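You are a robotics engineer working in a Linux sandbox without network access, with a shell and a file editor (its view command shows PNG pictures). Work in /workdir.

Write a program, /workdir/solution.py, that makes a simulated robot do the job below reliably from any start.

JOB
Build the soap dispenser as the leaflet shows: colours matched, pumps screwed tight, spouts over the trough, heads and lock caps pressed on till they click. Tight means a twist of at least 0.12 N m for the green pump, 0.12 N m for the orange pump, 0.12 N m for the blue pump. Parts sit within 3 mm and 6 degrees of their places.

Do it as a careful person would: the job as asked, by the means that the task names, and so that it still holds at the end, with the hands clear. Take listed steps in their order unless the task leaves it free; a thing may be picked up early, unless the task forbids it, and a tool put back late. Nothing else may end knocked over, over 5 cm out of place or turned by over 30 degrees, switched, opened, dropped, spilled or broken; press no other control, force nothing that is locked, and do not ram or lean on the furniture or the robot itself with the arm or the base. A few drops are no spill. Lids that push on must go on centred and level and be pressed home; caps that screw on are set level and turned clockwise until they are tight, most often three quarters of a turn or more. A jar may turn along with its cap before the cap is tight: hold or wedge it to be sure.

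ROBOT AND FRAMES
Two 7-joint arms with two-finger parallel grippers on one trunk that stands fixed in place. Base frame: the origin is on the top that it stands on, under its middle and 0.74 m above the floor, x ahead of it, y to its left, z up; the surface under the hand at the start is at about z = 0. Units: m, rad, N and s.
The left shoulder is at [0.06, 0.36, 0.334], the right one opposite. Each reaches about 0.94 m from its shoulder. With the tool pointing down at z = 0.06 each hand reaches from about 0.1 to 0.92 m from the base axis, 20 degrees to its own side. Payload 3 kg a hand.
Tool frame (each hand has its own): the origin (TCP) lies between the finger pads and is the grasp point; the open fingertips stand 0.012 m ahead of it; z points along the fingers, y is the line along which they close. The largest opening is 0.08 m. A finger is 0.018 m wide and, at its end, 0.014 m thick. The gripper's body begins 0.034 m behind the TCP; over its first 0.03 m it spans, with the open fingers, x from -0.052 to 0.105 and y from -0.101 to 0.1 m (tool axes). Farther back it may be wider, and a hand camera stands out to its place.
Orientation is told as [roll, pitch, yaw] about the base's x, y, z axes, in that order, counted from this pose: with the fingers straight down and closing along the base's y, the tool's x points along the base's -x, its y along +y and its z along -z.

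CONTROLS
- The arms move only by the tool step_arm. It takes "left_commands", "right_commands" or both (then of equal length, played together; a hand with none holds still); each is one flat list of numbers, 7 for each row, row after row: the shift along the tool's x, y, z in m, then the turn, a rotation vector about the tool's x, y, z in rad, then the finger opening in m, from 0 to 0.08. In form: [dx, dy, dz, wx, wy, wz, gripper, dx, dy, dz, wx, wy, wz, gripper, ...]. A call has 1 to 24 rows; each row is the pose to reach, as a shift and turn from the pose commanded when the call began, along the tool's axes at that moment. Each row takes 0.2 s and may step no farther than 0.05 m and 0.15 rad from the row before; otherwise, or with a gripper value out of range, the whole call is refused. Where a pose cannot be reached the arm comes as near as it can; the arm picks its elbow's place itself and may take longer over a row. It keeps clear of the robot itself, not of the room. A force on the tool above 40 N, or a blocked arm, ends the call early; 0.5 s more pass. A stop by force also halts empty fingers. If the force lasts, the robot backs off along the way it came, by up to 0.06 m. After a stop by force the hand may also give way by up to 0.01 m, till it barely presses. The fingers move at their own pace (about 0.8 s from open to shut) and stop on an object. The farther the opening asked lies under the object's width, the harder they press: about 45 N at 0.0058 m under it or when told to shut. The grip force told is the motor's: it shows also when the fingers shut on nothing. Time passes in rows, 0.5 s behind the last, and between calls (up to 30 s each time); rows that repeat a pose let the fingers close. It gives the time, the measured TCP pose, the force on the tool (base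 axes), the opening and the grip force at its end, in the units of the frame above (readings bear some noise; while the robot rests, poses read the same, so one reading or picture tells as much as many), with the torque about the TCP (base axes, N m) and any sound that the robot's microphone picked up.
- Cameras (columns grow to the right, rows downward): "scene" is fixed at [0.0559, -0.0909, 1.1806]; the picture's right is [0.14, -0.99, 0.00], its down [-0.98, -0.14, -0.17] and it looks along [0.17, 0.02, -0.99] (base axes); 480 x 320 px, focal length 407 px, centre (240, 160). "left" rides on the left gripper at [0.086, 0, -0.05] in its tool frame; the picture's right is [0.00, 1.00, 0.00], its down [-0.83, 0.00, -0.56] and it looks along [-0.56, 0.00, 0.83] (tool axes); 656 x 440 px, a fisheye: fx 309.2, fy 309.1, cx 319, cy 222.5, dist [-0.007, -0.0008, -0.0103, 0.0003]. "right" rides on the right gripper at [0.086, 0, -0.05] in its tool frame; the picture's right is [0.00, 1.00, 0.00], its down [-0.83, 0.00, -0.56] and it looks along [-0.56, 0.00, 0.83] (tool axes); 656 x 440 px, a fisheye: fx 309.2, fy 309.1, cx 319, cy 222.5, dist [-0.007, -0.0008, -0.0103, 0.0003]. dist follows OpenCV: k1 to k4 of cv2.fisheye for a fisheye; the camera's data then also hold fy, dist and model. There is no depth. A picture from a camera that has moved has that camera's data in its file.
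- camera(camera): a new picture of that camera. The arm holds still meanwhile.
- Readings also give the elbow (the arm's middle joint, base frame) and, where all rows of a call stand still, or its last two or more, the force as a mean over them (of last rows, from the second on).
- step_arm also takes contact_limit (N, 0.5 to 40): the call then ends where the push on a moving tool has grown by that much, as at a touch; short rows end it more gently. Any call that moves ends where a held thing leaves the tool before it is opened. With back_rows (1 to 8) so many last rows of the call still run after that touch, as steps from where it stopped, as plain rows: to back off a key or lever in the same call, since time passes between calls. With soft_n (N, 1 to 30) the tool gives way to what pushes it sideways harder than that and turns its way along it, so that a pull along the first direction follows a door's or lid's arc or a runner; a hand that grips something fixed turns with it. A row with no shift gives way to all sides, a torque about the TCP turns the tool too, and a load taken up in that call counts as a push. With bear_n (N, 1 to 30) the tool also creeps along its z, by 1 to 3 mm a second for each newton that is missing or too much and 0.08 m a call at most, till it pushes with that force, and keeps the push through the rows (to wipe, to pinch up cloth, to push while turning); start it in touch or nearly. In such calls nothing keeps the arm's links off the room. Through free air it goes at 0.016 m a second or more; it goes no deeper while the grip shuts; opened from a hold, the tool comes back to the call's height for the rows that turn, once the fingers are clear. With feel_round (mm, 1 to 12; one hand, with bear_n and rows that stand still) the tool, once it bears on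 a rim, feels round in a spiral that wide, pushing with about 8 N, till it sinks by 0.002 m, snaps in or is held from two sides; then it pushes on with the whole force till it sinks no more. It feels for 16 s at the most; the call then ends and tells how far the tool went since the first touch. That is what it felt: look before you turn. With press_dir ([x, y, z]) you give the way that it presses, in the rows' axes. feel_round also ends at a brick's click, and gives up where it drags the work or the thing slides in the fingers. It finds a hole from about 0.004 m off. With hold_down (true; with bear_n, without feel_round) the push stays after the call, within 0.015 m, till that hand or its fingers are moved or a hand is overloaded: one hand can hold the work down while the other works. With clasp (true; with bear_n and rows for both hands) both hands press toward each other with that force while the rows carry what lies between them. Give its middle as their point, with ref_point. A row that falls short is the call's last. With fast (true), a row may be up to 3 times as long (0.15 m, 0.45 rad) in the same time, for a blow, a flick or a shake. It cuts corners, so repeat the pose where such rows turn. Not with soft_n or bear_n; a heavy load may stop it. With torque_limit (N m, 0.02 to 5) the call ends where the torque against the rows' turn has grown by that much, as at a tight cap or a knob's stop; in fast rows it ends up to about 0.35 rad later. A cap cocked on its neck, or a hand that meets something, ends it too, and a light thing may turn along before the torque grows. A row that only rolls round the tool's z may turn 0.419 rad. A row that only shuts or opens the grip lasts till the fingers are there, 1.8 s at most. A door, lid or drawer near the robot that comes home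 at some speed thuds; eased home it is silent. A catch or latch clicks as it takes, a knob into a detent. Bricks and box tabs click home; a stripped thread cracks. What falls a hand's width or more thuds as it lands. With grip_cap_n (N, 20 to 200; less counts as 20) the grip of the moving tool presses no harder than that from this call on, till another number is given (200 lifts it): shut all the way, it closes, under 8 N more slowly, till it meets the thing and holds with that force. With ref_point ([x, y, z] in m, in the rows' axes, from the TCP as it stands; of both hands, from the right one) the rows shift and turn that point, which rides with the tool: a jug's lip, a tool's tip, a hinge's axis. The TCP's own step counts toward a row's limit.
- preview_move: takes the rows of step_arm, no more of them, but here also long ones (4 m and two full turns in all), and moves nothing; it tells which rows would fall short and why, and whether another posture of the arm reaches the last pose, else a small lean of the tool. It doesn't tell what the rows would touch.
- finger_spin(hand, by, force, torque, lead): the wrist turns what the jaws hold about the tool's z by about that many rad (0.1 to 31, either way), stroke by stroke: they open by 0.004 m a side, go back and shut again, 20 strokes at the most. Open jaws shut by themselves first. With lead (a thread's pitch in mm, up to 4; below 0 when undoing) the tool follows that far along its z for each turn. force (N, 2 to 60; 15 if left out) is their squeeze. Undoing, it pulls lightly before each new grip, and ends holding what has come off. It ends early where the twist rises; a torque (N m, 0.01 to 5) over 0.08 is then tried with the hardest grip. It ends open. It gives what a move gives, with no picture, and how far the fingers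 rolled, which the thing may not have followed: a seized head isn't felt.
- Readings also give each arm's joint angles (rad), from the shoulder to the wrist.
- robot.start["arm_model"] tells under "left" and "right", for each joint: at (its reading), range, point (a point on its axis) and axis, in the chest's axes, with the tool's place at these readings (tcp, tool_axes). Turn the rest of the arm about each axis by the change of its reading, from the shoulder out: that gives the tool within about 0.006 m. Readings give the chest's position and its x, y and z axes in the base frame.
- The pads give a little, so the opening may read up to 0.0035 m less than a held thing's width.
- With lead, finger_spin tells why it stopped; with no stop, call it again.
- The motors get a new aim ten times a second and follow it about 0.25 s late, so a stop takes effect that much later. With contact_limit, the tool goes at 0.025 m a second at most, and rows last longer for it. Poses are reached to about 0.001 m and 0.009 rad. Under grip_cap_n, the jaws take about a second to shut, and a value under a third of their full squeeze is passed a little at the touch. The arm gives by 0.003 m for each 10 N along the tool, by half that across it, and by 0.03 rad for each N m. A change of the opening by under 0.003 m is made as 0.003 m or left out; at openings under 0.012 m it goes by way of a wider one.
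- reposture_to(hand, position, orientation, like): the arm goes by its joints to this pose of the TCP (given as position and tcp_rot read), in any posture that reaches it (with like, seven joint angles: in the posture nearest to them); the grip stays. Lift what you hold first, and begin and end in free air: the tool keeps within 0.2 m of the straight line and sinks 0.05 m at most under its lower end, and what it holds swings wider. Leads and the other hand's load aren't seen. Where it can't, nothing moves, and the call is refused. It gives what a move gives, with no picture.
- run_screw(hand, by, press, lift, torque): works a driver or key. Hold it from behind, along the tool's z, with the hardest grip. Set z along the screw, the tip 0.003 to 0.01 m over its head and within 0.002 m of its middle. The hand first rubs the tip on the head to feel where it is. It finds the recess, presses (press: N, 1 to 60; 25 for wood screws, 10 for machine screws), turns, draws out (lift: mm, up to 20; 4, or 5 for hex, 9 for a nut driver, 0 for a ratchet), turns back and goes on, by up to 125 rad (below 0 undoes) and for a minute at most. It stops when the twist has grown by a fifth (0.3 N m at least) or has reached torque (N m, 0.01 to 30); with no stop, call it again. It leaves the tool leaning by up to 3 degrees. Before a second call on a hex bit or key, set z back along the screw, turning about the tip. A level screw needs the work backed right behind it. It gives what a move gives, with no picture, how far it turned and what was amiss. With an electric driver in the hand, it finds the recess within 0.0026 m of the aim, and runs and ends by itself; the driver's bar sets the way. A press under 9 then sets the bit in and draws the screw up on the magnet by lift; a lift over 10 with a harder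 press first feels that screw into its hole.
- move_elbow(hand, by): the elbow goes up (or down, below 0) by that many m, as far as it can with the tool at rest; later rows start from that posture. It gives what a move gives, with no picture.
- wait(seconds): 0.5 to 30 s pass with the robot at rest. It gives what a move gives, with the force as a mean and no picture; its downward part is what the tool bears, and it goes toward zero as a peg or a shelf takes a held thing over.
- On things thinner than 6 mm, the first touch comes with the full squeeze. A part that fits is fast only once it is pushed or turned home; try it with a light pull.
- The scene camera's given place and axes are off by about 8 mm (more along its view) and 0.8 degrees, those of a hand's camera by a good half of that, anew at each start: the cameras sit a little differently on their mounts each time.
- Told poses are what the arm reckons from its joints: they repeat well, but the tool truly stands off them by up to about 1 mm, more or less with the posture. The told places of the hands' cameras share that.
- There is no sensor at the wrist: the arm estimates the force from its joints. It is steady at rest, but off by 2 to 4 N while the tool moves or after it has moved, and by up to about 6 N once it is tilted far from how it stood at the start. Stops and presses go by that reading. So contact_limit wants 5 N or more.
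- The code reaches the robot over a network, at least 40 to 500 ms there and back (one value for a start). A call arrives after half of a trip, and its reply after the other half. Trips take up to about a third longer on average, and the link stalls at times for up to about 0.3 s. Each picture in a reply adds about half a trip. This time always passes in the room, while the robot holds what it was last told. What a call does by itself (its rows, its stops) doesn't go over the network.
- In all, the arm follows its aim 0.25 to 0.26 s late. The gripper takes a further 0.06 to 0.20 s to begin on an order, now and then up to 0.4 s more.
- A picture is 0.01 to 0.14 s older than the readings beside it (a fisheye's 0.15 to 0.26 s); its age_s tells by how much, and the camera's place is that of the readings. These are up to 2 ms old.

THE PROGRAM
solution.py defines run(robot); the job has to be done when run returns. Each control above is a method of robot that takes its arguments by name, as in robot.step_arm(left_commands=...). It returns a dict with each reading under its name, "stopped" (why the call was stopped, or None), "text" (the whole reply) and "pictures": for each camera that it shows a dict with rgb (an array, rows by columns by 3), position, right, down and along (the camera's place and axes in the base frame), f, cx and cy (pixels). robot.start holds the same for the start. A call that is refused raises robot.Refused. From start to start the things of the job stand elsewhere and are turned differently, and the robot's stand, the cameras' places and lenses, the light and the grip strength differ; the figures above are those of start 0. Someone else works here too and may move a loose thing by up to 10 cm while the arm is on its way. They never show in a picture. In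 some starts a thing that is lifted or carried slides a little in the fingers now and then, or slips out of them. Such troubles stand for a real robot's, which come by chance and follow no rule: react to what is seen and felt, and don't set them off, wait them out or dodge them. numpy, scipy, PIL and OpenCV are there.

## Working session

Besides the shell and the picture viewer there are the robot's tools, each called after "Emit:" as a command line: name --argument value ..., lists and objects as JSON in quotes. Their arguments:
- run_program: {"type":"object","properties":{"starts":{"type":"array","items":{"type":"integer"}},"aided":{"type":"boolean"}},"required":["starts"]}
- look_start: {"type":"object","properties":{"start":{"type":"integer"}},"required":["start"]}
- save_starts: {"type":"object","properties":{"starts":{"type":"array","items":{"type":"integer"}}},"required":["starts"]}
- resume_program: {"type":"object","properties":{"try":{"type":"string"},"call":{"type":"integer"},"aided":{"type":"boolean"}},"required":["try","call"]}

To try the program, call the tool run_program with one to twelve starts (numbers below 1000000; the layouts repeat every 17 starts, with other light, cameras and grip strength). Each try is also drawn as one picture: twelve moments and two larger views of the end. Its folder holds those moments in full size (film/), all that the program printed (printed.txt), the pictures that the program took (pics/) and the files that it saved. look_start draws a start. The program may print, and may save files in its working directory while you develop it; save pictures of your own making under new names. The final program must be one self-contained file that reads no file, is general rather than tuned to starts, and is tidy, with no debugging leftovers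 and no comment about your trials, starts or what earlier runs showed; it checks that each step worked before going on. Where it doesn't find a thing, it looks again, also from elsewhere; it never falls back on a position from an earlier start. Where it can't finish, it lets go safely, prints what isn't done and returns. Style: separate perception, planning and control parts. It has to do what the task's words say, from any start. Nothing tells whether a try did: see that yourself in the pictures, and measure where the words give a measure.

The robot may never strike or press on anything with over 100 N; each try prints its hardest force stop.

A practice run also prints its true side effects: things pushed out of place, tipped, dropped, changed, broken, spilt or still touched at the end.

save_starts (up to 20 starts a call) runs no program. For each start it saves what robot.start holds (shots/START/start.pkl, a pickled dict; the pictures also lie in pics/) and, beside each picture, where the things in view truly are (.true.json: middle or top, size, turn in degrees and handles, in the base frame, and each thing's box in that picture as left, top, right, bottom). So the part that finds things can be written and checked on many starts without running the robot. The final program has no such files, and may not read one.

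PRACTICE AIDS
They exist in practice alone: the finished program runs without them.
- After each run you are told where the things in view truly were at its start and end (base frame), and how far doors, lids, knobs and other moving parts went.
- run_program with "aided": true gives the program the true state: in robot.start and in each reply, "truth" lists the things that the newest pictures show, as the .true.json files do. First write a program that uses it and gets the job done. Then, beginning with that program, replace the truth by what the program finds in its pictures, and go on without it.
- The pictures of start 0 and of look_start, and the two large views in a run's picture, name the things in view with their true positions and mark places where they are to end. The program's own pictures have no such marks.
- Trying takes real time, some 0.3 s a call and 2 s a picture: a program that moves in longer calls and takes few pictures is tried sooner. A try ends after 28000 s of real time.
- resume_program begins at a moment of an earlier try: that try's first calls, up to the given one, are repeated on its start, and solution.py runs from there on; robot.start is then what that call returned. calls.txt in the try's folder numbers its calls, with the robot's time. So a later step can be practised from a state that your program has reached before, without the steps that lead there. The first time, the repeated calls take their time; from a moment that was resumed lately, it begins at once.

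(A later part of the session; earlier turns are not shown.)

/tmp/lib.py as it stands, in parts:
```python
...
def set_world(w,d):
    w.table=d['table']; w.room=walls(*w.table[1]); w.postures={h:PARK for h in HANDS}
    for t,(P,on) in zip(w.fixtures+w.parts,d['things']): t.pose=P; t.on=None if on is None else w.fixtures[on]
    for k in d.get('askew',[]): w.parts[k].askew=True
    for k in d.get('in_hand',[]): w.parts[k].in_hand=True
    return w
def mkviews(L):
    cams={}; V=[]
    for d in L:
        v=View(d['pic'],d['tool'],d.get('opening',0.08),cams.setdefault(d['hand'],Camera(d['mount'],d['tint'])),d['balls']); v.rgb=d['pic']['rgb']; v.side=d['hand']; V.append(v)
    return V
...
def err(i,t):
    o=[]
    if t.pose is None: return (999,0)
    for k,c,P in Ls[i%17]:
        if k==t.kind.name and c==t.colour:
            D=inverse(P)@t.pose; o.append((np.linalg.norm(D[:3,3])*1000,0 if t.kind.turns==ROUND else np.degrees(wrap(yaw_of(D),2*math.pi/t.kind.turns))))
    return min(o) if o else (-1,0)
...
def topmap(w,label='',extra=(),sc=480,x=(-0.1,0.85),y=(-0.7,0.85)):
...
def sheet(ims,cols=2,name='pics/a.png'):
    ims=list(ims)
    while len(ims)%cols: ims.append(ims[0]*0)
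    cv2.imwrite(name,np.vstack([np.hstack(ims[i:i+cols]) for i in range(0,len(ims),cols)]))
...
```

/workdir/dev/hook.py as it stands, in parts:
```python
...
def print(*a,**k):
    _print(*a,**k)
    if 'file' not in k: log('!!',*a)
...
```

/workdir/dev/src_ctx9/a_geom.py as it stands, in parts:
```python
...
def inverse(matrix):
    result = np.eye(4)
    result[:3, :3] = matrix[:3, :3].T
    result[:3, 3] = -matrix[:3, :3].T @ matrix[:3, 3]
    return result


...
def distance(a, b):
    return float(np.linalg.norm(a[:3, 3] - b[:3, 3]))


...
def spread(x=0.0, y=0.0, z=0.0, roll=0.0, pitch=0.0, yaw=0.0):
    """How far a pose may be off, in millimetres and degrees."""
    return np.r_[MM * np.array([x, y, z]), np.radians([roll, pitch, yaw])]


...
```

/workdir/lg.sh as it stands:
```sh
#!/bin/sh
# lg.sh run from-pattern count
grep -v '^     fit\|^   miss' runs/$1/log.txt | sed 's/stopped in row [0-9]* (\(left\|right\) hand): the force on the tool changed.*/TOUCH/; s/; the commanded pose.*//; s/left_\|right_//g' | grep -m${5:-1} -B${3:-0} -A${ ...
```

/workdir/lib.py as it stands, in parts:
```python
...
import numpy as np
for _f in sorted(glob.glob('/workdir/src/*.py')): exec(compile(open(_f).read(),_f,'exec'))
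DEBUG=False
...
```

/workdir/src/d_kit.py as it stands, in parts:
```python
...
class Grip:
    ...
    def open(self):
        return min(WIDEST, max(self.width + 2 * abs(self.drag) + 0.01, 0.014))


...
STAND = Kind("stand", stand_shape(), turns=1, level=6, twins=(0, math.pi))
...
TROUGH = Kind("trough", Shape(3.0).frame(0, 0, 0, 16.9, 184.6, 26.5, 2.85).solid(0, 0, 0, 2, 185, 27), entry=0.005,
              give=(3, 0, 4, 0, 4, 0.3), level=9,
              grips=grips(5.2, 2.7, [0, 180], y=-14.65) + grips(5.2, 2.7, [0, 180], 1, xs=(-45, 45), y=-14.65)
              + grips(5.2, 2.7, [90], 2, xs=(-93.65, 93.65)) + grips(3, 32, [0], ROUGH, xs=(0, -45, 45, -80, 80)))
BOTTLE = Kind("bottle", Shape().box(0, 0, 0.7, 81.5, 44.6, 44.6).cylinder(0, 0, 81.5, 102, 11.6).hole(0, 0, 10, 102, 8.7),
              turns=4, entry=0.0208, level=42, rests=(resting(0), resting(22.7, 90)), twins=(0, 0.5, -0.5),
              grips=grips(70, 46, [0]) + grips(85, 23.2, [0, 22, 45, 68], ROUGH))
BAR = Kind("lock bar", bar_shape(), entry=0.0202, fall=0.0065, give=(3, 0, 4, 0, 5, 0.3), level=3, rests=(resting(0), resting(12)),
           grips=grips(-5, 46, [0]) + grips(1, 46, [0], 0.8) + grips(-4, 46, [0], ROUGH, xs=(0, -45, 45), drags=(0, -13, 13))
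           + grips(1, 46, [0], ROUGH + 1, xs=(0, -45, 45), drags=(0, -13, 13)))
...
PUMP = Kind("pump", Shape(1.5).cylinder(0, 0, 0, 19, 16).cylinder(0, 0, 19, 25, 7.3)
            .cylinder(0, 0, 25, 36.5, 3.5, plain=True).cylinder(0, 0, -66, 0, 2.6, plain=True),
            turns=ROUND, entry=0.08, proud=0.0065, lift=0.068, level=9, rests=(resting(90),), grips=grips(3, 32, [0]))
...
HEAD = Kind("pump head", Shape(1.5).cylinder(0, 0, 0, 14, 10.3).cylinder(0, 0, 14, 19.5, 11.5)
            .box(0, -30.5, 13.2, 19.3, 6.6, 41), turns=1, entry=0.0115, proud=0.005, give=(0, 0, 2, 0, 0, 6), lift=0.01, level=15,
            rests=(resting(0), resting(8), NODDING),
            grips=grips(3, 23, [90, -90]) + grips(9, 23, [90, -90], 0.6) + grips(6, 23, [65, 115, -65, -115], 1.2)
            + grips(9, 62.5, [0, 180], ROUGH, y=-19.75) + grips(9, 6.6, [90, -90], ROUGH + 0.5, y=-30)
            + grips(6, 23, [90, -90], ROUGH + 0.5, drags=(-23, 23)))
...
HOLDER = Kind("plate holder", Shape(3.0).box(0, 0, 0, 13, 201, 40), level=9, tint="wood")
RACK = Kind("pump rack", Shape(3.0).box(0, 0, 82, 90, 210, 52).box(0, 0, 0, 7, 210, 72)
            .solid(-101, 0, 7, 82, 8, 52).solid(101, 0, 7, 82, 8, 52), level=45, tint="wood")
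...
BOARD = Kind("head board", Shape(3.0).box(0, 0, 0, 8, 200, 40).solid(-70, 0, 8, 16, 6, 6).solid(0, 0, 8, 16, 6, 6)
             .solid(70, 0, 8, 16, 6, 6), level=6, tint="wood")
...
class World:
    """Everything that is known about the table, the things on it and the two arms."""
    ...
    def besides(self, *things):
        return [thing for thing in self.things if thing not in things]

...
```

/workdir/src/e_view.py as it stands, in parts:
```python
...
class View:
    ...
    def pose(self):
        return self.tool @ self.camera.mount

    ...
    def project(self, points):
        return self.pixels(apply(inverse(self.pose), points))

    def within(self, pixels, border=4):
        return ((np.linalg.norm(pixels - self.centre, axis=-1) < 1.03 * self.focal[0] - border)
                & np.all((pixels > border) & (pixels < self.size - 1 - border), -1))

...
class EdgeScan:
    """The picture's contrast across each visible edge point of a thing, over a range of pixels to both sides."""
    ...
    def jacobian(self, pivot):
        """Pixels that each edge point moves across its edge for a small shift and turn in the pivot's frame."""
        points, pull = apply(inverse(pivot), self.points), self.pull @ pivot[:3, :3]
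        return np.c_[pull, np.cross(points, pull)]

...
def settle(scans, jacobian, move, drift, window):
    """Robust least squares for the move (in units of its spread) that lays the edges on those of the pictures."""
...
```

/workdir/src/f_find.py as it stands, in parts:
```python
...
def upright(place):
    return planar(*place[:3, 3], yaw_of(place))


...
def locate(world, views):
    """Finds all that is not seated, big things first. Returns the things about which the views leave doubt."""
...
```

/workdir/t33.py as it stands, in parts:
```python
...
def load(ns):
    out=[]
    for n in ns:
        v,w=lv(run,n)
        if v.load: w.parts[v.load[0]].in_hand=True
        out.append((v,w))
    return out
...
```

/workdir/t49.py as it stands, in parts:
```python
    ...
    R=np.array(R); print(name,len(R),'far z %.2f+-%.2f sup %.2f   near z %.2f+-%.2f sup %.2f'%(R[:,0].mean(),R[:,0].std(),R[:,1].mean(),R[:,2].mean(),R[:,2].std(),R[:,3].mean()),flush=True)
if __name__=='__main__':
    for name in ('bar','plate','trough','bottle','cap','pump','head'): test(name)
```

View /workdir/pics/a.png

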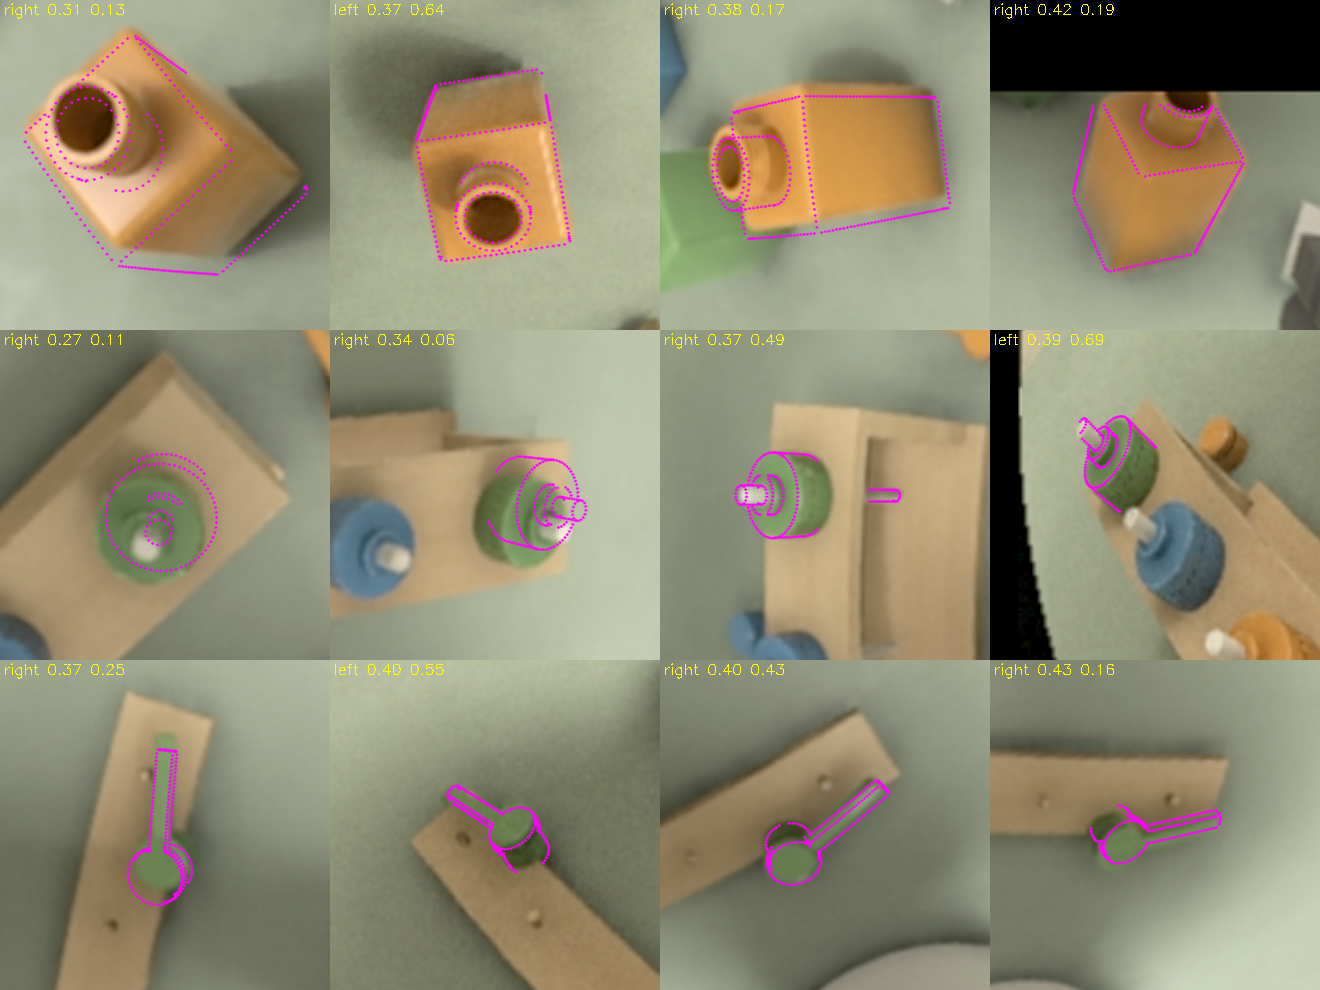

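```bash
cd /workdir && cat > t73.py <<'E'
from lib import *
def bundle(w,V,intr=False,log=False):
    things=[t for t in w.things if t.kind in (STAND,BAR,TROUGH,RACK,HOLDER,BOARD,PUMP,HEAD,BOTTLE)]
    cams=list({id(v.camera):v.camera for v in V}.values())
    tp=spread(5,5,0.3,0,0,2); cp=spread(3,3,3,0.5,0.5,0.7)
    n=6*len(things)+9*len(cams); drift=np.zeros(n)
    P0=[t.pose for t in things]; M0=[c.mount for c in cams]; I0=[(v.focal.copy(),v.centre.copy()) for v in V]
    ip=np.array([0.01,3,3])*intr
    for stage,win in enumerate((4,3,2.2,1.6,1.1,1.1)):
        scans=[];rows=[]
        for i,t in enumerate(things):
            for v in V:
                if not v.within(v.project(t.pose[None,:3,3]))[0] or distance(v.pose,t.pose)>0.6: continue
                s=EdgeScan(t,t.pose,v,w.besides(t),2*win+1)
                if len(s.points)<5: continue
                J=np.zeros((len(s.points),n)); J[:,6*i:6*i+6]=s.jacobian(upright(P0[i]))*tp
                k=6*len(things)+9*[id(c) for c in cams].index(id(v.camera)); J[:,k:k+6]=-s.jacobian(v.pose)*cp
                px=v.project(s.points); nrm=v.project(s.points+s.pull/np.sum(s.pull**2,1,keepdims=True))-px; nrm/=np.sum(nrm**2,1,keepdims=True)
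                J[:,k+6]=np.sum((px-v.centre)*nrm,1)*ip[0]; J[:,k+7:k+9]=nrm*ip[1:]
                scans.append(s); rows.append(J)
        J=np.vstack(rows); move,ag=settle(scans,J,np.zeros(n),drift,win); drift+=move
        for i,t in enumerate(things): t.pose=upright(P0[i])@pose(*np.split(drift[6*i:6*i+6]*tp,2))@inverse(upright(P0[i]))@P0[i]
        for j,c in enumerate(cams):
            d=drift[6*len(things)+9*j:][:9]; c.mount=M0[j]@pose(*np.split(d[:6]*cp,2))
            for v,(f,cc) in zip(V,I0):
                if v.camera is c: v.focal=f*(1+d[6]*ip[0]); v.centre=cc+d[7:9]*ip[1:]
        if log: print(stage,len(ag),ag.mean().round(3))
    return ag.mean(),[(np.r_[(drift[6*len(things)+9*j:][:3]*cp[:3]*1000),np.degrees(drift[6*len(things)+9*j:][3:6]*cp[3:]),drift[6*len(things)+9*j:][6:9]*ip*(100,1,1)]).round(1).tolist() for j in range(len(cams))]
if __name__=='__main__':
  for run in sys.argv[1:]:
    for intr in (False,True):
        d=pickle.load(open(f'runs/{run}/locate1.pkl','rb')); w=set_world(World(),d['after']); V=mkviews(d['views']); t0=time.time()
        i=int(run.split('start')[1]); e0=np.median([err(i,t)[0] for t in w.parts])
        a,c=bundle(w,V,intr); print(run,intr,f'{a:.3f} {time.time()-t0:.0f}s err {e0:.1f}->{np.median([err(i,t)[0] for t in w.parts]):.1f}',c,flush=True)
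E
python t73.py 037_start56 037_start52 037_start57
```

```text
037_start56 False 0.767 4s err 1.8->1.1 [[1.5, -0.6, 0.7, -0.1, -0.2, 0.2, 0.0, 0.0, 0.0], [-1.5, 1.1, -2.2, 0.1, 0.1, -1.0, 0.0, 0.0, 0.0]]
037_start56 True 0.765 4s err 1.8->1.1 [[1.5, -0.8, 0.3, -0.1, -0.4, 0.2, 0.1, -0.7, -0.2], [-1.5, 0.8, -1.3, 0.1, 0.0, -1.0, -0.2, -0.7, -0.1]]
037_start52 False 0.719 4s err 0.9->0.7 [[0.9, -0.2, 0.1, -0.0, -0.1, 0.6, 0.0, 0.0, 0.0], [-0.6, 0.4, 0.1, 0.1, 0.0, -0.2, 0.0, 0.0, 0.0]]
037_start52 True 0.728 4s err 0.9->0.6 [[0.3, -0.4, 1.4, 0.0, -0.2, 0.6, -0.3, -0.8, -0.3], [-0.4, -0.1, -0.2, 0.3, 0.6, -0.2, 0.1, 2.9, -1.7]]
037_start57 False 0.812 5s err 0.7->0.6 [[0.3, -0.2, 0.6, -0.0, 0.0, -0.3, 0.0, 0.0, 0.0], [0.1, -0.2, 0.6, -0.0, -0.0, -0.0, 0.0, 0.0, 0.0]]
037_start57 True 0.814 5s err 0.7->0.6 [[0.2, -0.1, 0.9, -0.1, 0.0, -0.3, -0.1, -0.1, 0.5], [0.1, -0.2, 0.2, -0.0, 0.2, -0.0, 0.1, 1.2, -0.2]]
```

```bash
cd /workdir && for s in 51 53 54 55 57 58 59 60 61 62; do echo "$s $(grep -o 't=[0-9.]* cpu=[0-9]*' runs/037_start$s/log.txt | sed -n '1p;$p' | tr '\n' ' ') calls $(tail -1 runs/037_start$s/calls.txt | cut -d' ' -f1-2) pics $(grep -c camera runs/037_start$s/calls.txt) end $(date -r runs/037_start$s/log.txt +%H:%M)"; done; ls -la --time-style=full-iso runs/037_start51/locate1.pkl; cat > t74.py <<'E'
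from lib import *
import cProfile,pstats
d=pickle.load(open('runs/037_start56/locate1.pkl','rb')); w=set_world(World(),d['before']); V=mkviews(d['views'])
cProfile.run('locate(w,V)','/tmp/p'); pstats.Stats('/tmp/p').sort_stats('cumtime').print_stats(32)
E
python t74.py | cut -c1-150 | grep -v '^$' | sed 's#/workdir/src/##; s#/usr/[^ ]*/##'
```

```text
51 t=298.4 cpu=112 t=1519.8 cpu=406  calls 916 1553.8 pics 225 end 15:10
53 t=184.3 cpu=61 t=2450.1 cpu=251  calls 1202 2465.2 pics 245 end 15:33
54 t=247.8 cpu=77 t=3068.8 cpu=818  calls 1259 3104.5 pics 308 end 15:37
55 t=264.3 cpu=110 t=1866.2 cpu=244  calls 912 1934.0 pics 153 end 15:27
57 t=158.4 cpu=64 t=1853.3 cpu=178  calls 933 1910.0 pics 163 end 15:24
58 t=171.0 cpu=61 t=1753.9 cpu=171  calls 932 1819.7 pics 165 end 15:22
59 t=197.0 cpu=60 t=2873.5 cpu=958  calls 1044 2910.2 pics 263 end 15:39
60 t=218.2 cpu=77 t=6291.3 cpu=1301  calls 2916 6327.5 pics 683 end 16:44
61 t=178.7 cpu=59 t=1594.5 cpu=166  calls 789 1672.0 pics 123 end 15:19
62 t=167.0 cpu=67 t=2918.7 cpu=359  calls 1459 2981.1 pics 293 end 15:51
-rw-r--r-- 1 agent agent 12161402 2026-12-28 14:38:57.771221590 +0000 runs/037_start51/locate1.pkl
Mon Dec 28 17:11:18 2026    /tmp/p
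         6060959 function calls (6060591 primitive calls) in 58.291 seconds
   Ordered by: cumulative time
   List reduced from 362 to 32 due to restriction <32>
   ncalls  tottime  percall  cumtime  percall filename:lineno(function)
        1    0.000    0.000   58.292   58.292 {built-in method builtins.exec}
        1    0.000    0.000   58.291   58.291 <string>:1(<module>)
        1    0.000    0.000   58.291   58.291 f_find.py:295(locate)
       20    0.000    0.000   55.812    2.791 f_find.py:257(find_again)
       16    0.003    0.000   53.354    3.335 f_find.py:137(find)
       27    0.766    0.028   33.369    1.236 f_find.py:91(matches)
     2534   24.367    0.010   24.367    0.010 {filter2D}
      157    0.001    0.000   21.554    0.137 f_find.py:134(fit)
      159    0.031    0.000   21.261    0.134 e_view.py:236(fit)
      157    0.004    0.000   20.715    0.132 f_find.py:208(fit_resting)
      636    0.029    0.000   14.150    0.022 e_view.py:229(scan_group)
     2496    1.806    0.001   14.105    0.006 e_view.py:119(__init__)
       57    0.923    0.016    7.030    0.123 f_find.py:68(layer)
     2228    0.020    0.000    6.373    0.003 {built-in method builtins.sum}
      159    0.051    0.000    6.357    0.040 e_view.py:206(search)
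    17165    5.451    0.000    6.283    0.000 e_view.py:53(pixels)
     2226    0.027    0.000    6.216    0.003 e_view.py:208(best_of)
    10962    0.408    0.000    6.138    0.001 e_view.py:209(<genexpr>)
     8736    0.997    0.000    5.727    0.001 e_view.py:163(score)
     6801    0.810    0.000    3.856    0.001 e_view.py:67(hidden)
   227253    3.349    0.000    3.349    0.000 {method 'reduce' of 'numpy.ufunc' objects}
    11610    2.385    0.000    2.385    0.000 {remap}
    63146    1.718    0.000    2.375    0.000 b_shape.py:61(depths)
     6371    0.371    0.000    2.125    0.000 b_shape.py:168(cast)
     1928    1.262    0.001    1.422    0.001 e_view.py:11(likeness)
        1    0.000    0.000    1.254    1.254 f_find.py:218(survey_of)
    11176    0.068    0.000    1.236    0.000 e_view.py:106(sample)
     2534    1.191    0.000    1.191    0.000 {warpAffine}
        1    0.000    0.000    1.147    1.147 f_find.py:33(__init__)
```

```bash
cd /workdir && W=170 ./lg.sh 037_start54 'take' 0 60 | head -90
```

```text
== t=247.8 cpu=77 take lock cap left grip#32 5.4+1.0+0.2 RELAY [540.0 250.0 0.0|0.0 0.0 -60.0]
       lock cap True T[153.1, 345.4, 0.3] yaw0.0 tilt0/0
       lock cap True T[153.0, 345.2, 0.3] yaw0.0 tilt0/0
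     t=286.1 z=49.6 F=[ 0.9 -1.1  0.3] Tz=-0.39 w=0.0799  out of reach
!! green name plate: something is in the way
== t=286.1 recover False
locate 3 14 doubt ['orange bottle', 'lock cap'] moved []
locate 4 18 doubt [] moved ['lock cap[336.6 10.3 0.0|0.0 0.0 0.0]']
   recovered t=410.0 cpu=126
== t=410.0 cpu=134 take blue pump head right grip#-1 5.2+1.1+0.3 RELAY [380.0 -750.0 0.0|0.0 0.0 -45.0]
       blue pump head True T[0.1, 1.2, 0.0] yaw0.9 tilt0/0
       blue pump head True T[0.3, 0.7, 0.0] yaw1.2 tilt0/0
   took True w=0.0621
   hand v59 before T[0.0, 1.0, 0.0] yaw1.0 tilt0/0 after T[0.0, 1.0, -0.2] yaw-0.5 tilt0/0 d=[-0.5 0.1 0.2|-0.0 -0.0 1.5]
   hand v60 before T[-0.0, 0.5, -0.3] yaw-0.0 tilt1/0 after T[-0.0, 0.5, -0.5] yaw-0.6 tilt1/0 d=[-0.2 0.0 0.2|-0.0 -0.0 0.6]
     t=470.7 z=26.1 F=[ 0.1 -3.2  0.1] Tz=-0.07 w=0.0621  TOUCH
       blue pump head True T[-0.5, 0.0, 0.0] yaw0.8 tilt0/0
== t=479.6 cpu=138 take green name plate left grip#0 0.0+0.5+0.3 
       green name plate True T[-0.5, -0.3, 0.0] yaw-0.0 tilt0/0
       green name plate True T[-0.6, -0.2, 0.0] yaw0.7 tilt0/0
   took True w=0.0032
   hand v64 before T[0.4, 0.6, -0.3] yaw0.6 tilt0/0 after T[2.3, 0.6, -3.2] yaw0.6 tilt0/0 d=[-1.9 -0.0 2.9|0.0 -0.0 -0.0]
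       stand True T[-1.0, 0.9, 0.5] yaw0.9 tilt0/0
   hand v65 before T[2.4, 0.5, -2.2] yaw0.0 tilt0/0 after T[2.3, 0.5, -2.2] yaw0.0 tilt0/0 d=[0.1 0.0 -0.0|0.0 -0.2 -0.0]
       stand True T[-1.3, 0.9, 0.5] yaw0.9 tilt0/0
     t=529.6 z=49.2 F=[-0.4 -0.8  0.9] Tz=-0.50 w=0.0032  TOUCH
   touch [0.1 -0.4 12.4|-0.1 -0.2 -0.1] short=0.004
     t=537.1 z=42.2 F=[-1.   0.   1.8] Tz=-0.38 w=0.0032  stopped in row 5 (left hand): it sank and bears again, or is held from two sides
   seated [-3.8 0.4 5.4|0.3 -0.1 -0.0] fast=False
   inseat v66 green name plate True [-0.2 0.3 -0.6|0.1 -1.8 0.0] 0.70/100 T[-1.8, 0.8, -0.2] yaw-0.1 tilt0/0
== t=546.3 cpu=141 take orange name plate left grip#0 0.0+0.5+0.2 
       orange name plate True T[-1.1, 1.1, 0.0] yaw0.5 tilt0/0
       orange name plate True T[-0.8, 0.6, 0.0] yaw-0.3 tilt0/0
   took True w=0.0032
   hand v69 before T[-0.0, 0.1, 0.3] yaw-0.2 tilt0/0 after T[-0.2, 0.1, 0.2] yaw-0.2 tilt0/0 d=[0.2 -0.0 0.1|-0.0 -0.1 -0.0]
       stand True T[-0.2, -0.1, 0.5] yaw0.9 tilt0/0
   hand v70 before T[0.4, 0.2, -0.1] yaw-0.2 tilt0/0 after T[0.4, 0.2, -0.2] yaw-0.2 tilt0/0 d=[0.0 -0.0 0.0|-0.0 -0.1 -0.0]
       stand True T[-0.4, 0.0, 0.5] yaw0.9 tilt0/0
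   touch [-0.0 -0.1 3.4|-0.3 -0.3 0.1] short=0.004
   seated [-0.0 -0.1 3.4|-0.3 -0.3 0.1] fast=False
   inseat v71 orange name plate False [-0.2 0.1 1.2|0.5 -5.3 0.1] 0.54/102 T[0.3, -0.5, -0.2] yaw-0.1 tilt0/0
!! orange name plate: the orange name plate did not stay as it was put
== t=598.2 recover False
   REFUSED left from [-1.237, 0.267, -0.061, -1.923, 0.03, 2.189, 2.003] to [-1.288, 0.655, -0.074, -1.365, 0.05, 2.018, 2.027] other [-0.0, -0.55, 0.0, -1.75, 0.0, 1.2, 
   REFUSED left from [-1.25, 0.466, -0.084, -1.639, 0.051, 2.098, 2.005] to [-1.288, 0.655, -0.074, -1.365, 0.05, 2.018, 2.027] other [-0.0, -0.55, 0.0, -1.75, 0.0, 1.2, 
   fallen orange name plate [273.0 -278.4 10.7|-1.7 -0.4 86.2] 0.75/379 askew=True T[-0.8, 0.6, -0.7] yaw-0.2 tilt0/2
locate 5 18 doubt ['orange bottle', 'lock cap'] moved ['lock cap[183.4 -334.2 0.0|0.0 0.0 0.0]']
locate 6 22 doubt [] moved ['lock cap[336.8 10.7 0.0|0.0 0.0 0.0]', 'lock cap[183.4 -334.2 0.0|0.0 0.0 0.0]']
   recovered t=774.1 cpu=187
== t=774.1 cpu=198 take lock cap left grip#32 5.4+1.0+0.1 RELAY [540.0 250.0 0.0|0.0 0.0 -60.0]
       lock cap True T[153.2, 344.9, 0.3] yaw0.0 tilt0/0
       lock cap True T[153.0, 345.0, 0.3] yaw0.0 tilt0/0
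     t=826.4 z=49.0 F=[ 0.  -0.3  1.8] Tz=-0.51 w=0.0799  out of reach
!! blue name plate: something is in the way
== t=826.4 recover False
locate 7 14 doubt ['orange bottle'] moved ['lock cap[184.0 -335.0 0.0|0.0 0.0 0.0]']
locate 8 16 doubt ['orange bottle', 'blue name plate'] moved ['plate holder[273.0 -550.7 0.0|0.0 0.0 89.9]', 'head board[117.8 -79.8 0.0|0.0 0.0 87.2]', 'blue name plate[
   fallen orange bottle [360.5 -89.2 0.0|0.0 0.0 -5.8] 0.56/894 askew=False T[0.5, 0.2, 0.0] yaw-0.2 tilt0/0
   fallen blue name plate [110.4 -18.0 19.5|-47.4 89.3 91.2] 0.53/447 askew=True T[-7.5, -8.5, -6.3] yaw-85.2 tilt0/87
locate 9 24 doubt ['lock cap'] moved ['blue name plate[112.1 14.6 21.1|82.2 -49.4 42.8]', 'lock cap[336.7 10.6 0.0|0.0 0.0 0.0]']
   recovered t=1061.2 cpu=284
```

```bash
cd /workdir && W=190 ./lg.sh 037_start54 'recovered t=1061' 0 200 | grep -v '^       \|hand v\|recover' | head -70; grep -n 'out of reach' runs/037_start*/log.txt | cut -c1-120 | awk -F: '{print $1}' | uniq -c; grep -c REFUSED runs/037_start*/log.txt; grep -B1 -A1 ' 286\.[0-9] s' runs/037_start54/calls.txt | cut -c1-300
```

```text
== t=1061.2 cpu=297 take lock cap right grip#32 5.4+3.3+0.2 RELAY [540.0 -750.0 0.0|-0.0 -0.0 -90.0]
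     t=1113.8 z=50.9 F=[-0.1 -1.1  1.6] Tz=0.20 w=0.078  out of reach
!! blue name plate: something is in the way
   fallen blue name plate [113.8 13.8 19.5|79.5 -52.7 47.5] 0.74/377 askew=True T[6.9, -7.0, 6.3] yaw-86.6 tilt0/92
locate 10 17 doubt ['lock cap'] moved ['lock cap[183.5 -335.5 0.0|0.0 0.0 0.0]']
   REFUSED left from [-1.049, 0.789, -0.286, -1.33, -0.07, 1.98, 1.108] to [-1.138, 0.7, -0.202, -1.458, 0.154, 2.142, 2.556] other [0.0, -0.55, 0.0, -1.75, 0.0, 1.2, 0.79] it found no way t
   REFUSED left from [-1.073, 0.75, -0.274, -1.389, 0.07, 2.06, 1.818] to [-1.138, 0.7, -0.202, -1.458, 0.154, 2.142, 2.556] other [0.0, -0.55, 0.0, -1.75, 0.0, 1.2, 0.79] it found no way th
   fallen blue name plate [114.0 13.5 19.0|78.4 -52.5 48.3] 0.73/379 askew=True T[6.7, -6.9, 6.0] yaw-89.0 tilt0/91
locate 11 19 doubt ['lock cap'] moved []
   REFUSED left from [-1.175, 0.518, -0.033, -1.532, -0.073, 2.02, 1.211] to [-1.34, 0.527, 0.04, -1.735, -0.026, 2.261, 1.979] other [0.0, -0.55, 0.0, -1.75, 0.0, 1.2, 0.79] it found no way
   REFUSED left from [-1.267, 0.524, 0.016, -1.634, -0.054, 2.142, 1.602] to [-1.34, 0.527, 0.04, -1.735, -0.026, 2.261, 1.979] other [0.0, -0.55, 0.0, -1.75, 0.0, 1.2, 0.79] it found no way
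   REFUSED left from [-0.974, 0.562, -0.379, -1.726, 0.26, 2.238, 1.801] to [-1.202, 0.705, -0.128, -1.44, 0.098, 2.138, 2.701] other [0.0, -0.55, 0.0, -1.75, 0.0, 1.2, 0.79] it found no way
   REFUSED left from [-0.974, 0.562, -0.379, -1.726, 0.26, 2.238, 1.801] to [-1.088, 0.633, -0.253, -1.583, 0.179, 2.188, 2.251] other [0.0, -0.55, 0.0, -1.75, 0.0, 1.2, 0.79] it found no wa
   REFUSED left from [-0.915, 0.677, -0.469, -1.573, 0.347, 2.159, 2.155] to [-1.202, 0.705, -0.128, -1.44, 0.098, 2.138, 2.701] other [0.0, -0.55, 0.0, -1.75, 0.0, 1.2, 0.79] it found no wa
   fallen blue name plate [114.0 13.5 19.0|78.3 -52.5 48.2] 0.73/379 askew=True T[6.7, -6.9, 6.0] yaw-89.0 tilt0/91
   fallen lock cap [337.4 8.8 0.0|0.0 0.0 0.0] 0.57/530 askew=False T[-0.4, 1.2, 0.3] yaw0.0 tilt0/0
locate 12 23 doubt ['lock cap'] moved ['lock cap[337.4 8.8 0.0|0.0 0.0 0.0]']
== t=1335.6 cpu=374 take lock cap right grip#32 5.4+3.3+0.1 RELAY [540.0 -750.0 0.0|-0.0 -0.0 -105.0]
     t=1393.0 z=50.1 F=[ 0.7 -1.3  2. ] Tz=-0.11 w=0.078  out of reach
!! blue name plate: something is in the way
   fallen blue name plate [113.5 13.6 19.2|79.4 -51.8 47.1] 0.68/348 askew=True T[7.1, -7.1, 6.1] yaw-87.9 tilt0/91
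locate 13 18 doubt ['lock cap', 'lock cap'] moved []
   REFUSED left from [-1.059, 0.414, -0.171, -1.738, -0.157, 2.182, 1.033] to [-1.146, 0.545, -0.178, -1.715, 0.118, 2.25, 1.883] other [0.0, -0.55, -0.0, -1.75, 0.0, 1.2, 0.79] it found no 
   REFUSED left from [-1.056, 0.485, -0.229, -1.726, 0.012, 2.217, 1.441] to [-1.146, 0.545, -0.178, -1.715, 0.118, 2.25, 1.883] other [0.0, -0.55, -0.0, -1.75, 0.0, 1.2, 0.79] it found no w
   fallen blue name plate [113.3 13.7 19.4|79.9 -51.5 46.4] 0.67/354 askew=True T[7.3, -7.2, 6.2] yaw-87.3 tilt0/92
locate 14 22 doubt ['lock cap'] moved []
   fallen blue name plate [114.8 13.4 18.2|78.3 -54.7 49.9] 0.55/358 askew=True T[7.2, -5.9, 6.0] yaw-86.9 tilt0/91
   fallen lock cap [336.6 10.1 0.0|0.0 0.0 0.0] 0.74/507 askew=False T[0.4, -0.1, 0.3] yaw0.0 tilt0/0
locate 15 26 doubt [] moved []
== t=1649.9 cpu=452 take lock cap left grip#-1 4.8+0.8+0.2 RELAY [540.0 250.0 0.0|-0.0 -0.0 -105.0]
   REFUSED left from [-0.424, 0.099, -0.264, -1.593, -0.042, 1.604, 1.862] to [-1.118, 0.75, -0.24, -1.432, -0.103, 2.002, 2.965] other [0.0, -0.55, 0.0, -1.75, 0.0, 1.2, 0.78] it found no w
   REFUSED left from [-0.747, 0.428, -0.284, -1.511, -0.056, 1.8, 2.406] to [-1.118, 0.75, -0.24, -1.432, -0.103, 2.002, 2.965] other [0.0, -0.55, 0.0, -1.75, 0.0, 1.2, 0.78] it found no way
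     t=1717.2 z=36.8 F=[0.5 0.5 0.3] Tz=-0.10 w=0.0751  out of reach
!! blue name plate: something is in the way
   REFUSED left from [-1.171, 0.344, -0.122, -1.833, 0.04, 2.172, 2.262] to [-1.28, 0.657, -0.084, -1.362, 0.057, 2.017, 2.027] other [0.0, -0.55, -0.0, -1.75, 0.0, 1.2, 0.78] it found no wa
   REFUSED left from [-1.21, 0.503, -0.124, -1.597, 0.059, 2.09, 2.136] to [-1.28, 0.657, -0.084, -1.362, 0.057, 2.017, 2.027] other [0.0, -0.55, -0.0, -1.75, 0.0, 1.2, 0.78] it found no way
   fallen blue name plate [112.6 13.7 19.6|80.1 -50.1 45.5] 0.70/328 askew=True T[7.5, -7.8, 6.2] yaw-88.3 tilt0/91
locate 16 18 doubt [] moved []
== t=1846.1 cpu=487 take lock cap left grip#-1 4.8+0.7+0.2 RELAY [540.0 250.0 0.0|-0.0 -0.0 -105.0]
   REFUSED left from [-0.424, 0.105, -0.267, -1.583, -0.026, 1.599, 1.858] to [-1.113, 0.754, -0.25, -1.418, -0.087, 1.993, 2.966] other [0.0, -0.55, -0.0, -1.75, 0.0, 1.2, 0.79] it found no
   REFUSED left from [-0.747, 0.433, -0.288, -1.497, -0.04, 1.793, 2.401] to [-1.113, 0.754, -0.25, -1.418, -0.087, 1.993, 2.966] other [0.0, -0.55, -0.0, -1.75, 0.0, 1.2, 0.79] it found no 
     t=1907.4 z=33.9 F=[-0.3  0.4  1.2] Tz=-0.20 w=0.074  out of reach
!! blue name plate: something is in the way
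   REFUSED left from [-1.141, 0.536, -0.099, -1.422, 0.103, 1.905, 1.878] to [-1.302, 0.655, -0.056, -1.365, 0.038, 2.019, 2.027] other [0.0, -0.55, -0.0, -1.75, 0.0, 1.2, 0.79] it found no 
   REFUSED left from [-1.173, 0.597, -0.143, -1.396, 0.112, 1.962, 1.93] to [-1.302, 0.655, -0.056, -1.365, 0.038, 2.019, 2.027] other [0.0, -0.55, -0.0, -1.75, 0.0, 1.2, 0.79] it found no w
   fallen blue name plate [122.6 -8.2 5.6|2.2 0.1 -92.8] 0.57/348 askew=True T[0.4, -0.2, 0.4] yaw-0.2 tilt0/2
locate 17 18 doubt ['orange bottle', 'lock cap', 'lock cap'] moved ['blue name plate[122.6 -8.2 5.6|2.2 0.1 -92.8]']
   REFUSED left from [-1.089, 0.391, -0.138, -1.716, -0.101, 2.117, 1.307] to [-1.205, 0.555, -0.109, -1.691, 0.073, 2.243, 1.979] other [0.0, -0.55, 0.0, -1.75, 0.0, 1.2, 0.79] it found no 
   REFUSED left from [-1.093, 0.48, -0.187, -1.698, 0.024, 2.175, 1.621] to [-1.205, 0.555, -0.109, -1.691, 0.073, 2.243, 1.979] other [0.0, -0.55, 0.0, -1.75, 0.0, 1.2, 0.79] it found no wa
   fallen blue name plate [112.8 14.1 20.0|56.9 92.1 -91.1] 0.57/327 askew=True T[-7.7, 7.6, 6.4] yaw-85.4 tilt0/93
locate 18 24 doubt ['orange bottle', 'blue pump'] moved ['blue name plate[112.8 14.1 20.0|56.9 92.1 -91.1]']
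   fallen orange bottle [360.4 -89.3 82.4|120.4 -133.7 0.9] 0.54/551 askew=True T[-0.6, -0.3, -19.6] yaw-0.0 tilt0/179
   fallen blue pump [410.7 -506.6 90.0|0.0 0.0 0.0] 0.72/654 askew=False T[0.3, 0.6, 0.6] yaw0.0 tilt0/0
   fallen blue name plate [113.3 13.8 19.6|57.6 90.2 -89.2] 0.67/355 askew=True T[-7.3, 7.1, 6.3] yaw-86.4 tilt0/92
locate 19 32 doubt [] moved ['orange bottle[360.4 -89.3 82.4|120.4 -133.7 0.9]']
== t=2227.2 cpu=591 take lock cap left grip#-1 4.6+0.9+0.3 RELAY [540.0 250.0 0.0|-0.0 -0.0 -120.0]
   took True w=0.0175
     t=2316.1 z=23.5 F=[-0.7  0.5  0.6] Tz=-0.24 w=0.0175  TOUCH
!! blue name plate: no hand can get at it
   fallen orange bottle [360.8 -89.5 0.0|0.0 0.0 -8.5] 0.47/969 askew=False T[0.2, 0.6, 0.0] yaw2.5 tilt0/0
   fallen blue name plate [113.5 13.9 19.3|57.7 89.1 -89.1] 0.72/340 askew=True T[-7.2, 7.1, 6.4] yaw-87.5 tilt0/92
locate 20 22 doubt ['blue bottle', 'orange pump head', 'lock cap', 'lock cap'] moved ['orange bottle[360.8 -89.5 0.0|0.0 0.0 -8.5]']
   fallen blue name plate [113.5 13.9 19.3|57.8 88.9 -89.0] 0.72/337 askew=True T[-7.1, 7.0, 6.4] yaw-87.6 tilt0/91
locate 21 30 doubt ['orange bottle'] moved ['lock cap[336.6 10.5 0.0|0.0 0.0 0.0]', 'lock cap[540.3 251.3 0.0|0.0 0.0 0.0]']
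   fallen orange bottle [360.8 -88.4 0.4|0.6 -0.3 -6.5] 0.58/966 askew=True T[0.5, -0.0, -0.4] yaw0.5 tilt0/1
   fallen blue name plate [113.6 14.0 19.3|58.1 88.8 -88.8] 0.72/338 askew=True T[-7.1, 6.9, 6.5] yaw-87.1 tilt0/92
locate 22 34 doubt [] moved []
!! blue name plate: no hand can get at it
   fallen orange bottle [360.3 -89.2 0.0|0.0 0.0 -9.0] 0.49/1044 askew=False T[0.7, 0.3, 0.0] yaw3.0 tilt0/0
   fallen blue name plate [113.3 14.0 19.6|57.8 90.0 -88.1] 0.66/335 askew=True T[-7.3, 7.0, 6.6] yaw-86.2 tilt0/92
      6 runs/037_start54/log.txt
      2 runs/037_start57/log.txt
runs/037_start51/log.txt:4
runs/037_start52/log.txt:5
runs/037_start53/log.txt:2
runs/037_start54/log.txt:21
runs/037_start55/log.txt:0
runs/037_start56/log.txt:0
runs/037_start57/log.txt:11
runs/037_start58/log.txt:2
runs/037_start59/log.txt:18
runs/037_start60/log.txt:5
runs/037_start61/log.txt:6
runs/037_start62/log.txt:6
145 284.2 s camera
146 286.1 s step_arm
147 287.9 s step_arm
```

```bash
cd /workdir && cat > t75.py <<'E'
# t75.py run:locateN ... top maps of the worlds after a locate
from lib import *
ims=[]
for a in sys.argv[1:]:
    run,n=a.split(':')[:2]
    w=set_world(World(),pickle.load(open(f'runs/{run}/locate{n}.pkl','rb'))['after']); ims.append(topmap(w,a,sc=520,x=(-0.1,0.7),y=(-0.65,0.65)))
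sheet(ims,2)
E
python t75.py 037_start54:2 037_start54:8 037_start53:1 037_start62:1
```

```text
(no output)
```

View /workdir/pics/a.png

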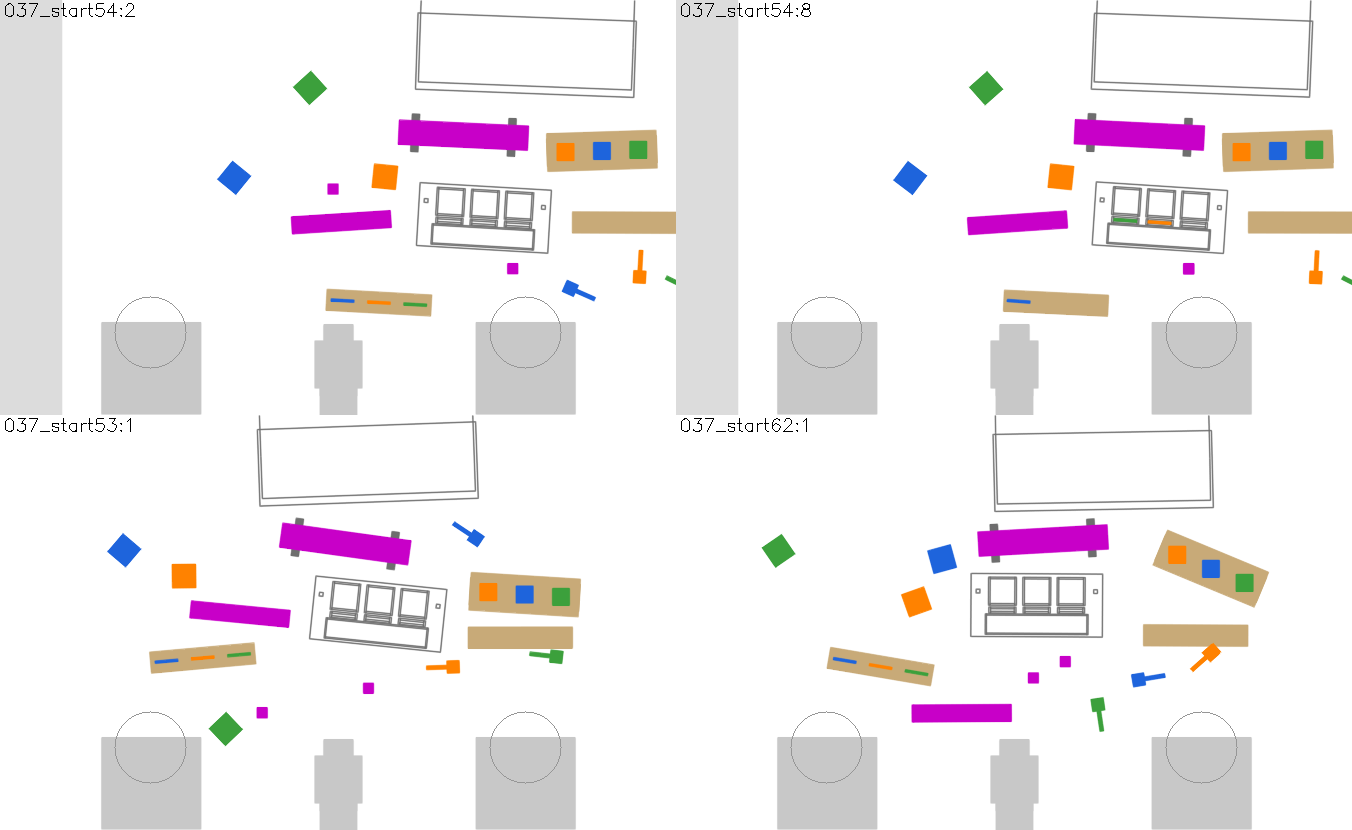

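```bash
cd /workdir && ls dev; cat t24.py | head -40; ls -t dev/*.py | head -20 | xargs grep -l preview_move | head -3 | xargs tail -n 45
```

```text
b_shape_old.py
base.py
e1.py
e10.py
e11.py
e12.py
e13.py
e14.py
e15.py
e16.py
e17.py
e18.py
e19.py
e2.py
e3.py
e4.py
e5.py
e6.py
e7.py
e8.py
e9.py
exp_b.py
exp_r.py
exp_slide.py
hook.py
src_ctx7
src_ctx9
stub0.py
from lib import *
o=pickle.load(open('runs/024_start0/oracle.pkl','rb'))
w=World(); w.room=walls(2,2); w.postures={h:PARK for h in HANDS}
S={h:Space(w,h,[],-1) for h in HANDS}
def code(t): return 'Y' if 'every' in t else 'y' if 'another' in t else '~' if 'it does' in t else '.'
def mine(h,T):
    s=S[h]; B=hand_boxes(0.03); g=s.gap(B,[T],0.05)[0]
    Q=s.arm.postures(T); Q=Q[s.arm.slack(Q)>0.02]
    if not len(Q): return '  ik   '
    return f'{g*1000:3.0f}/{s.arm_gap(s.arm.frames(Q),B).max()*1000:<3.0f}'
for k in range(0,len(o),9):
    r=o[k:k+9]
    if r[0][3]==0: print(r[0][:3],'tilts',[x[4] for x in r])
    print(f'{r[0][3]:4d}',' '.join(code(x[-1])+mine(x[0],x[5]) for x in r))
==> dev/exp_r.py <==
import re,pickle
def run(robot):
    np.set_printoptions(precision=3,suppress=True,linewidth=170)
    w=World(); crew=Crew(robot,w); h=crew.hands['left']; arm=h.arm
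    h.opening=h.width
    h.move(shifted(h.pose,(0.02,0.02,0.0)))
    print(h.posture,h.pose[:3,3],h.stopped)
    out=[]
    for k in range(40):
        d=RANDOM.normal(size=6)*(1,1,1,5,5,5); d/=np.linalg.norm(d/(1,1,1,5,5,5)); d[:3]-=0.5*np.array([1,1,0.5])
        rows=[];T=[]
        for i in range(1,25):
            t=shifted(h.pose,0.003*i*d[:3]); t[:3,:3]=pose(turn=0.003*i*d[3:])[:3,:3]@t[:3,:3]; T.append(t)
            st=inverse(h.pose)@t; rows.append([*st[:3,3],*turn_of(st),0.054])
        r=robot.preview_move(left_commands=floats(rows)); out.append((T,r['text']))
    pickle.dump((h.posture,h.pose,out),open('oracle.pkl','wb'))

==> dev/e19.py <==
def prev(H,tools,op=0.03):
    steps=[inverse(H.aim)@t for t in tools]
    rows=[[*s[:3,3],*turn_of(s),op] for s in steps]
    return H.robot.preview_move(**{f'{H.name}_commands':floats(rows)})['text']
def run(robot):
    w=World(); C=Crew(robot,w); w.room=walls(0.75,0.6)
    for H in C: H.move(raised(H.aim,0.1))
    C.park(); out=[]; H=C.hands['left']
    for yaw in (0,30,60,90,120,150,180,210):
        S=Space(w,'left',[],0.13); C.bring('left',S.course([planar(0.3,-0.15,0.22,math.radians(yaw+30))@TOOL_DOWN])[1][-1])
        for az in (0,30,60,90):
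            for tilt in (0,15,30,45):
                for z,op in ((0.018,0.03),(0.018,0.08),(0.06,0.03),(0.12,0.03)):
                    if z>0.02 and az not in (0,60) or op>0.05 and az: continue
                    def T(r): return planar(0.06,-0.36,0,math.radians(az))@planar(r,0,z,math.radians(yaw))@pose(turn=(0,math.radians(tilt if yaw<=90 else -tilt),0))@TOOL_DOWN
                    out.append((az,yaw,tilt,z,op,T(0.24),T(0.04),prev(H,[T(0.24),T(0.04)],op)))
    pickle.dump(out,open('oracle.pkl','wb'))

==> dev/e15.py <==
np.set_printoptions(precision=3,suppress=True,linewidth=170)
def run(robot):
    w=World(); HS={h:Hand(robot,w,h) for h in HANDS}
    w.room=Boxes.spanning([((-2,2),(-2,2),(0,0.13)),((0.45,2),(-2,2),(0,0.28)),((0.74,2),(-2,2),(0,2)),((-2,2),(0.52,2),(0,2))])
    for H in HS.values(): H.move(raised(H.aim,0.1))
    for H in HS.values(): H.travel(PARK)
    first=True
    for name,start,goal in(('left',(0.33,-0.25,0.2),(0.06,-0.36,0.2)),('left',(0.3,0.0,0.2),(0.0,0.0,0.2)),('right',(0.3,-0.55,0.2),(0.06,-0.4,0.2))):
        H=HS[name]
        for yaw in(-135,-90,-45,0,45,90):
            T=planar(*start,np.radians(yaw))@TOOL_DOWN; q=vantages(w,name,[T],1,H.boxes)
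            if not q: continue
            try: H.travel(q[0])
            except Trouble as e: print(yaw,e); continue
            d=unit(np.subtract(goal,start)); tools=[shifted(H.aim,d*0.01*k) for k in range(1,25)]
            rows=[[*(inverse(H.aim)@t)[:3,3],0,0,0,0.08] for t in tools]
            r=robot.preview_move(**{name+'_commands':floats(rows)}); print(name,start,yaw,r['text'][:420 if first else 200].replace('\n',' / ')); first=False
            S=Space(w,name,[]); S.obstacles=S.obstacles[np.arange(len(S.obstacles.poses))!=7]; q=w.postures[name][None]; G=[]
            for t in tools: q,_=H.arm.follow(q,t); G.append((S.gap(H.boxes,[t],0.04)[0],S.arm_gap(H.arm.frames(q),H.boxes)[0]))
            print('   hand',(np.array(G)[:,0]*1000).astype(int)[:20],'\n   arm ',(np.array(G)[:,1]*1000).astype(int)[:20])
        H.travel(PARK)
```

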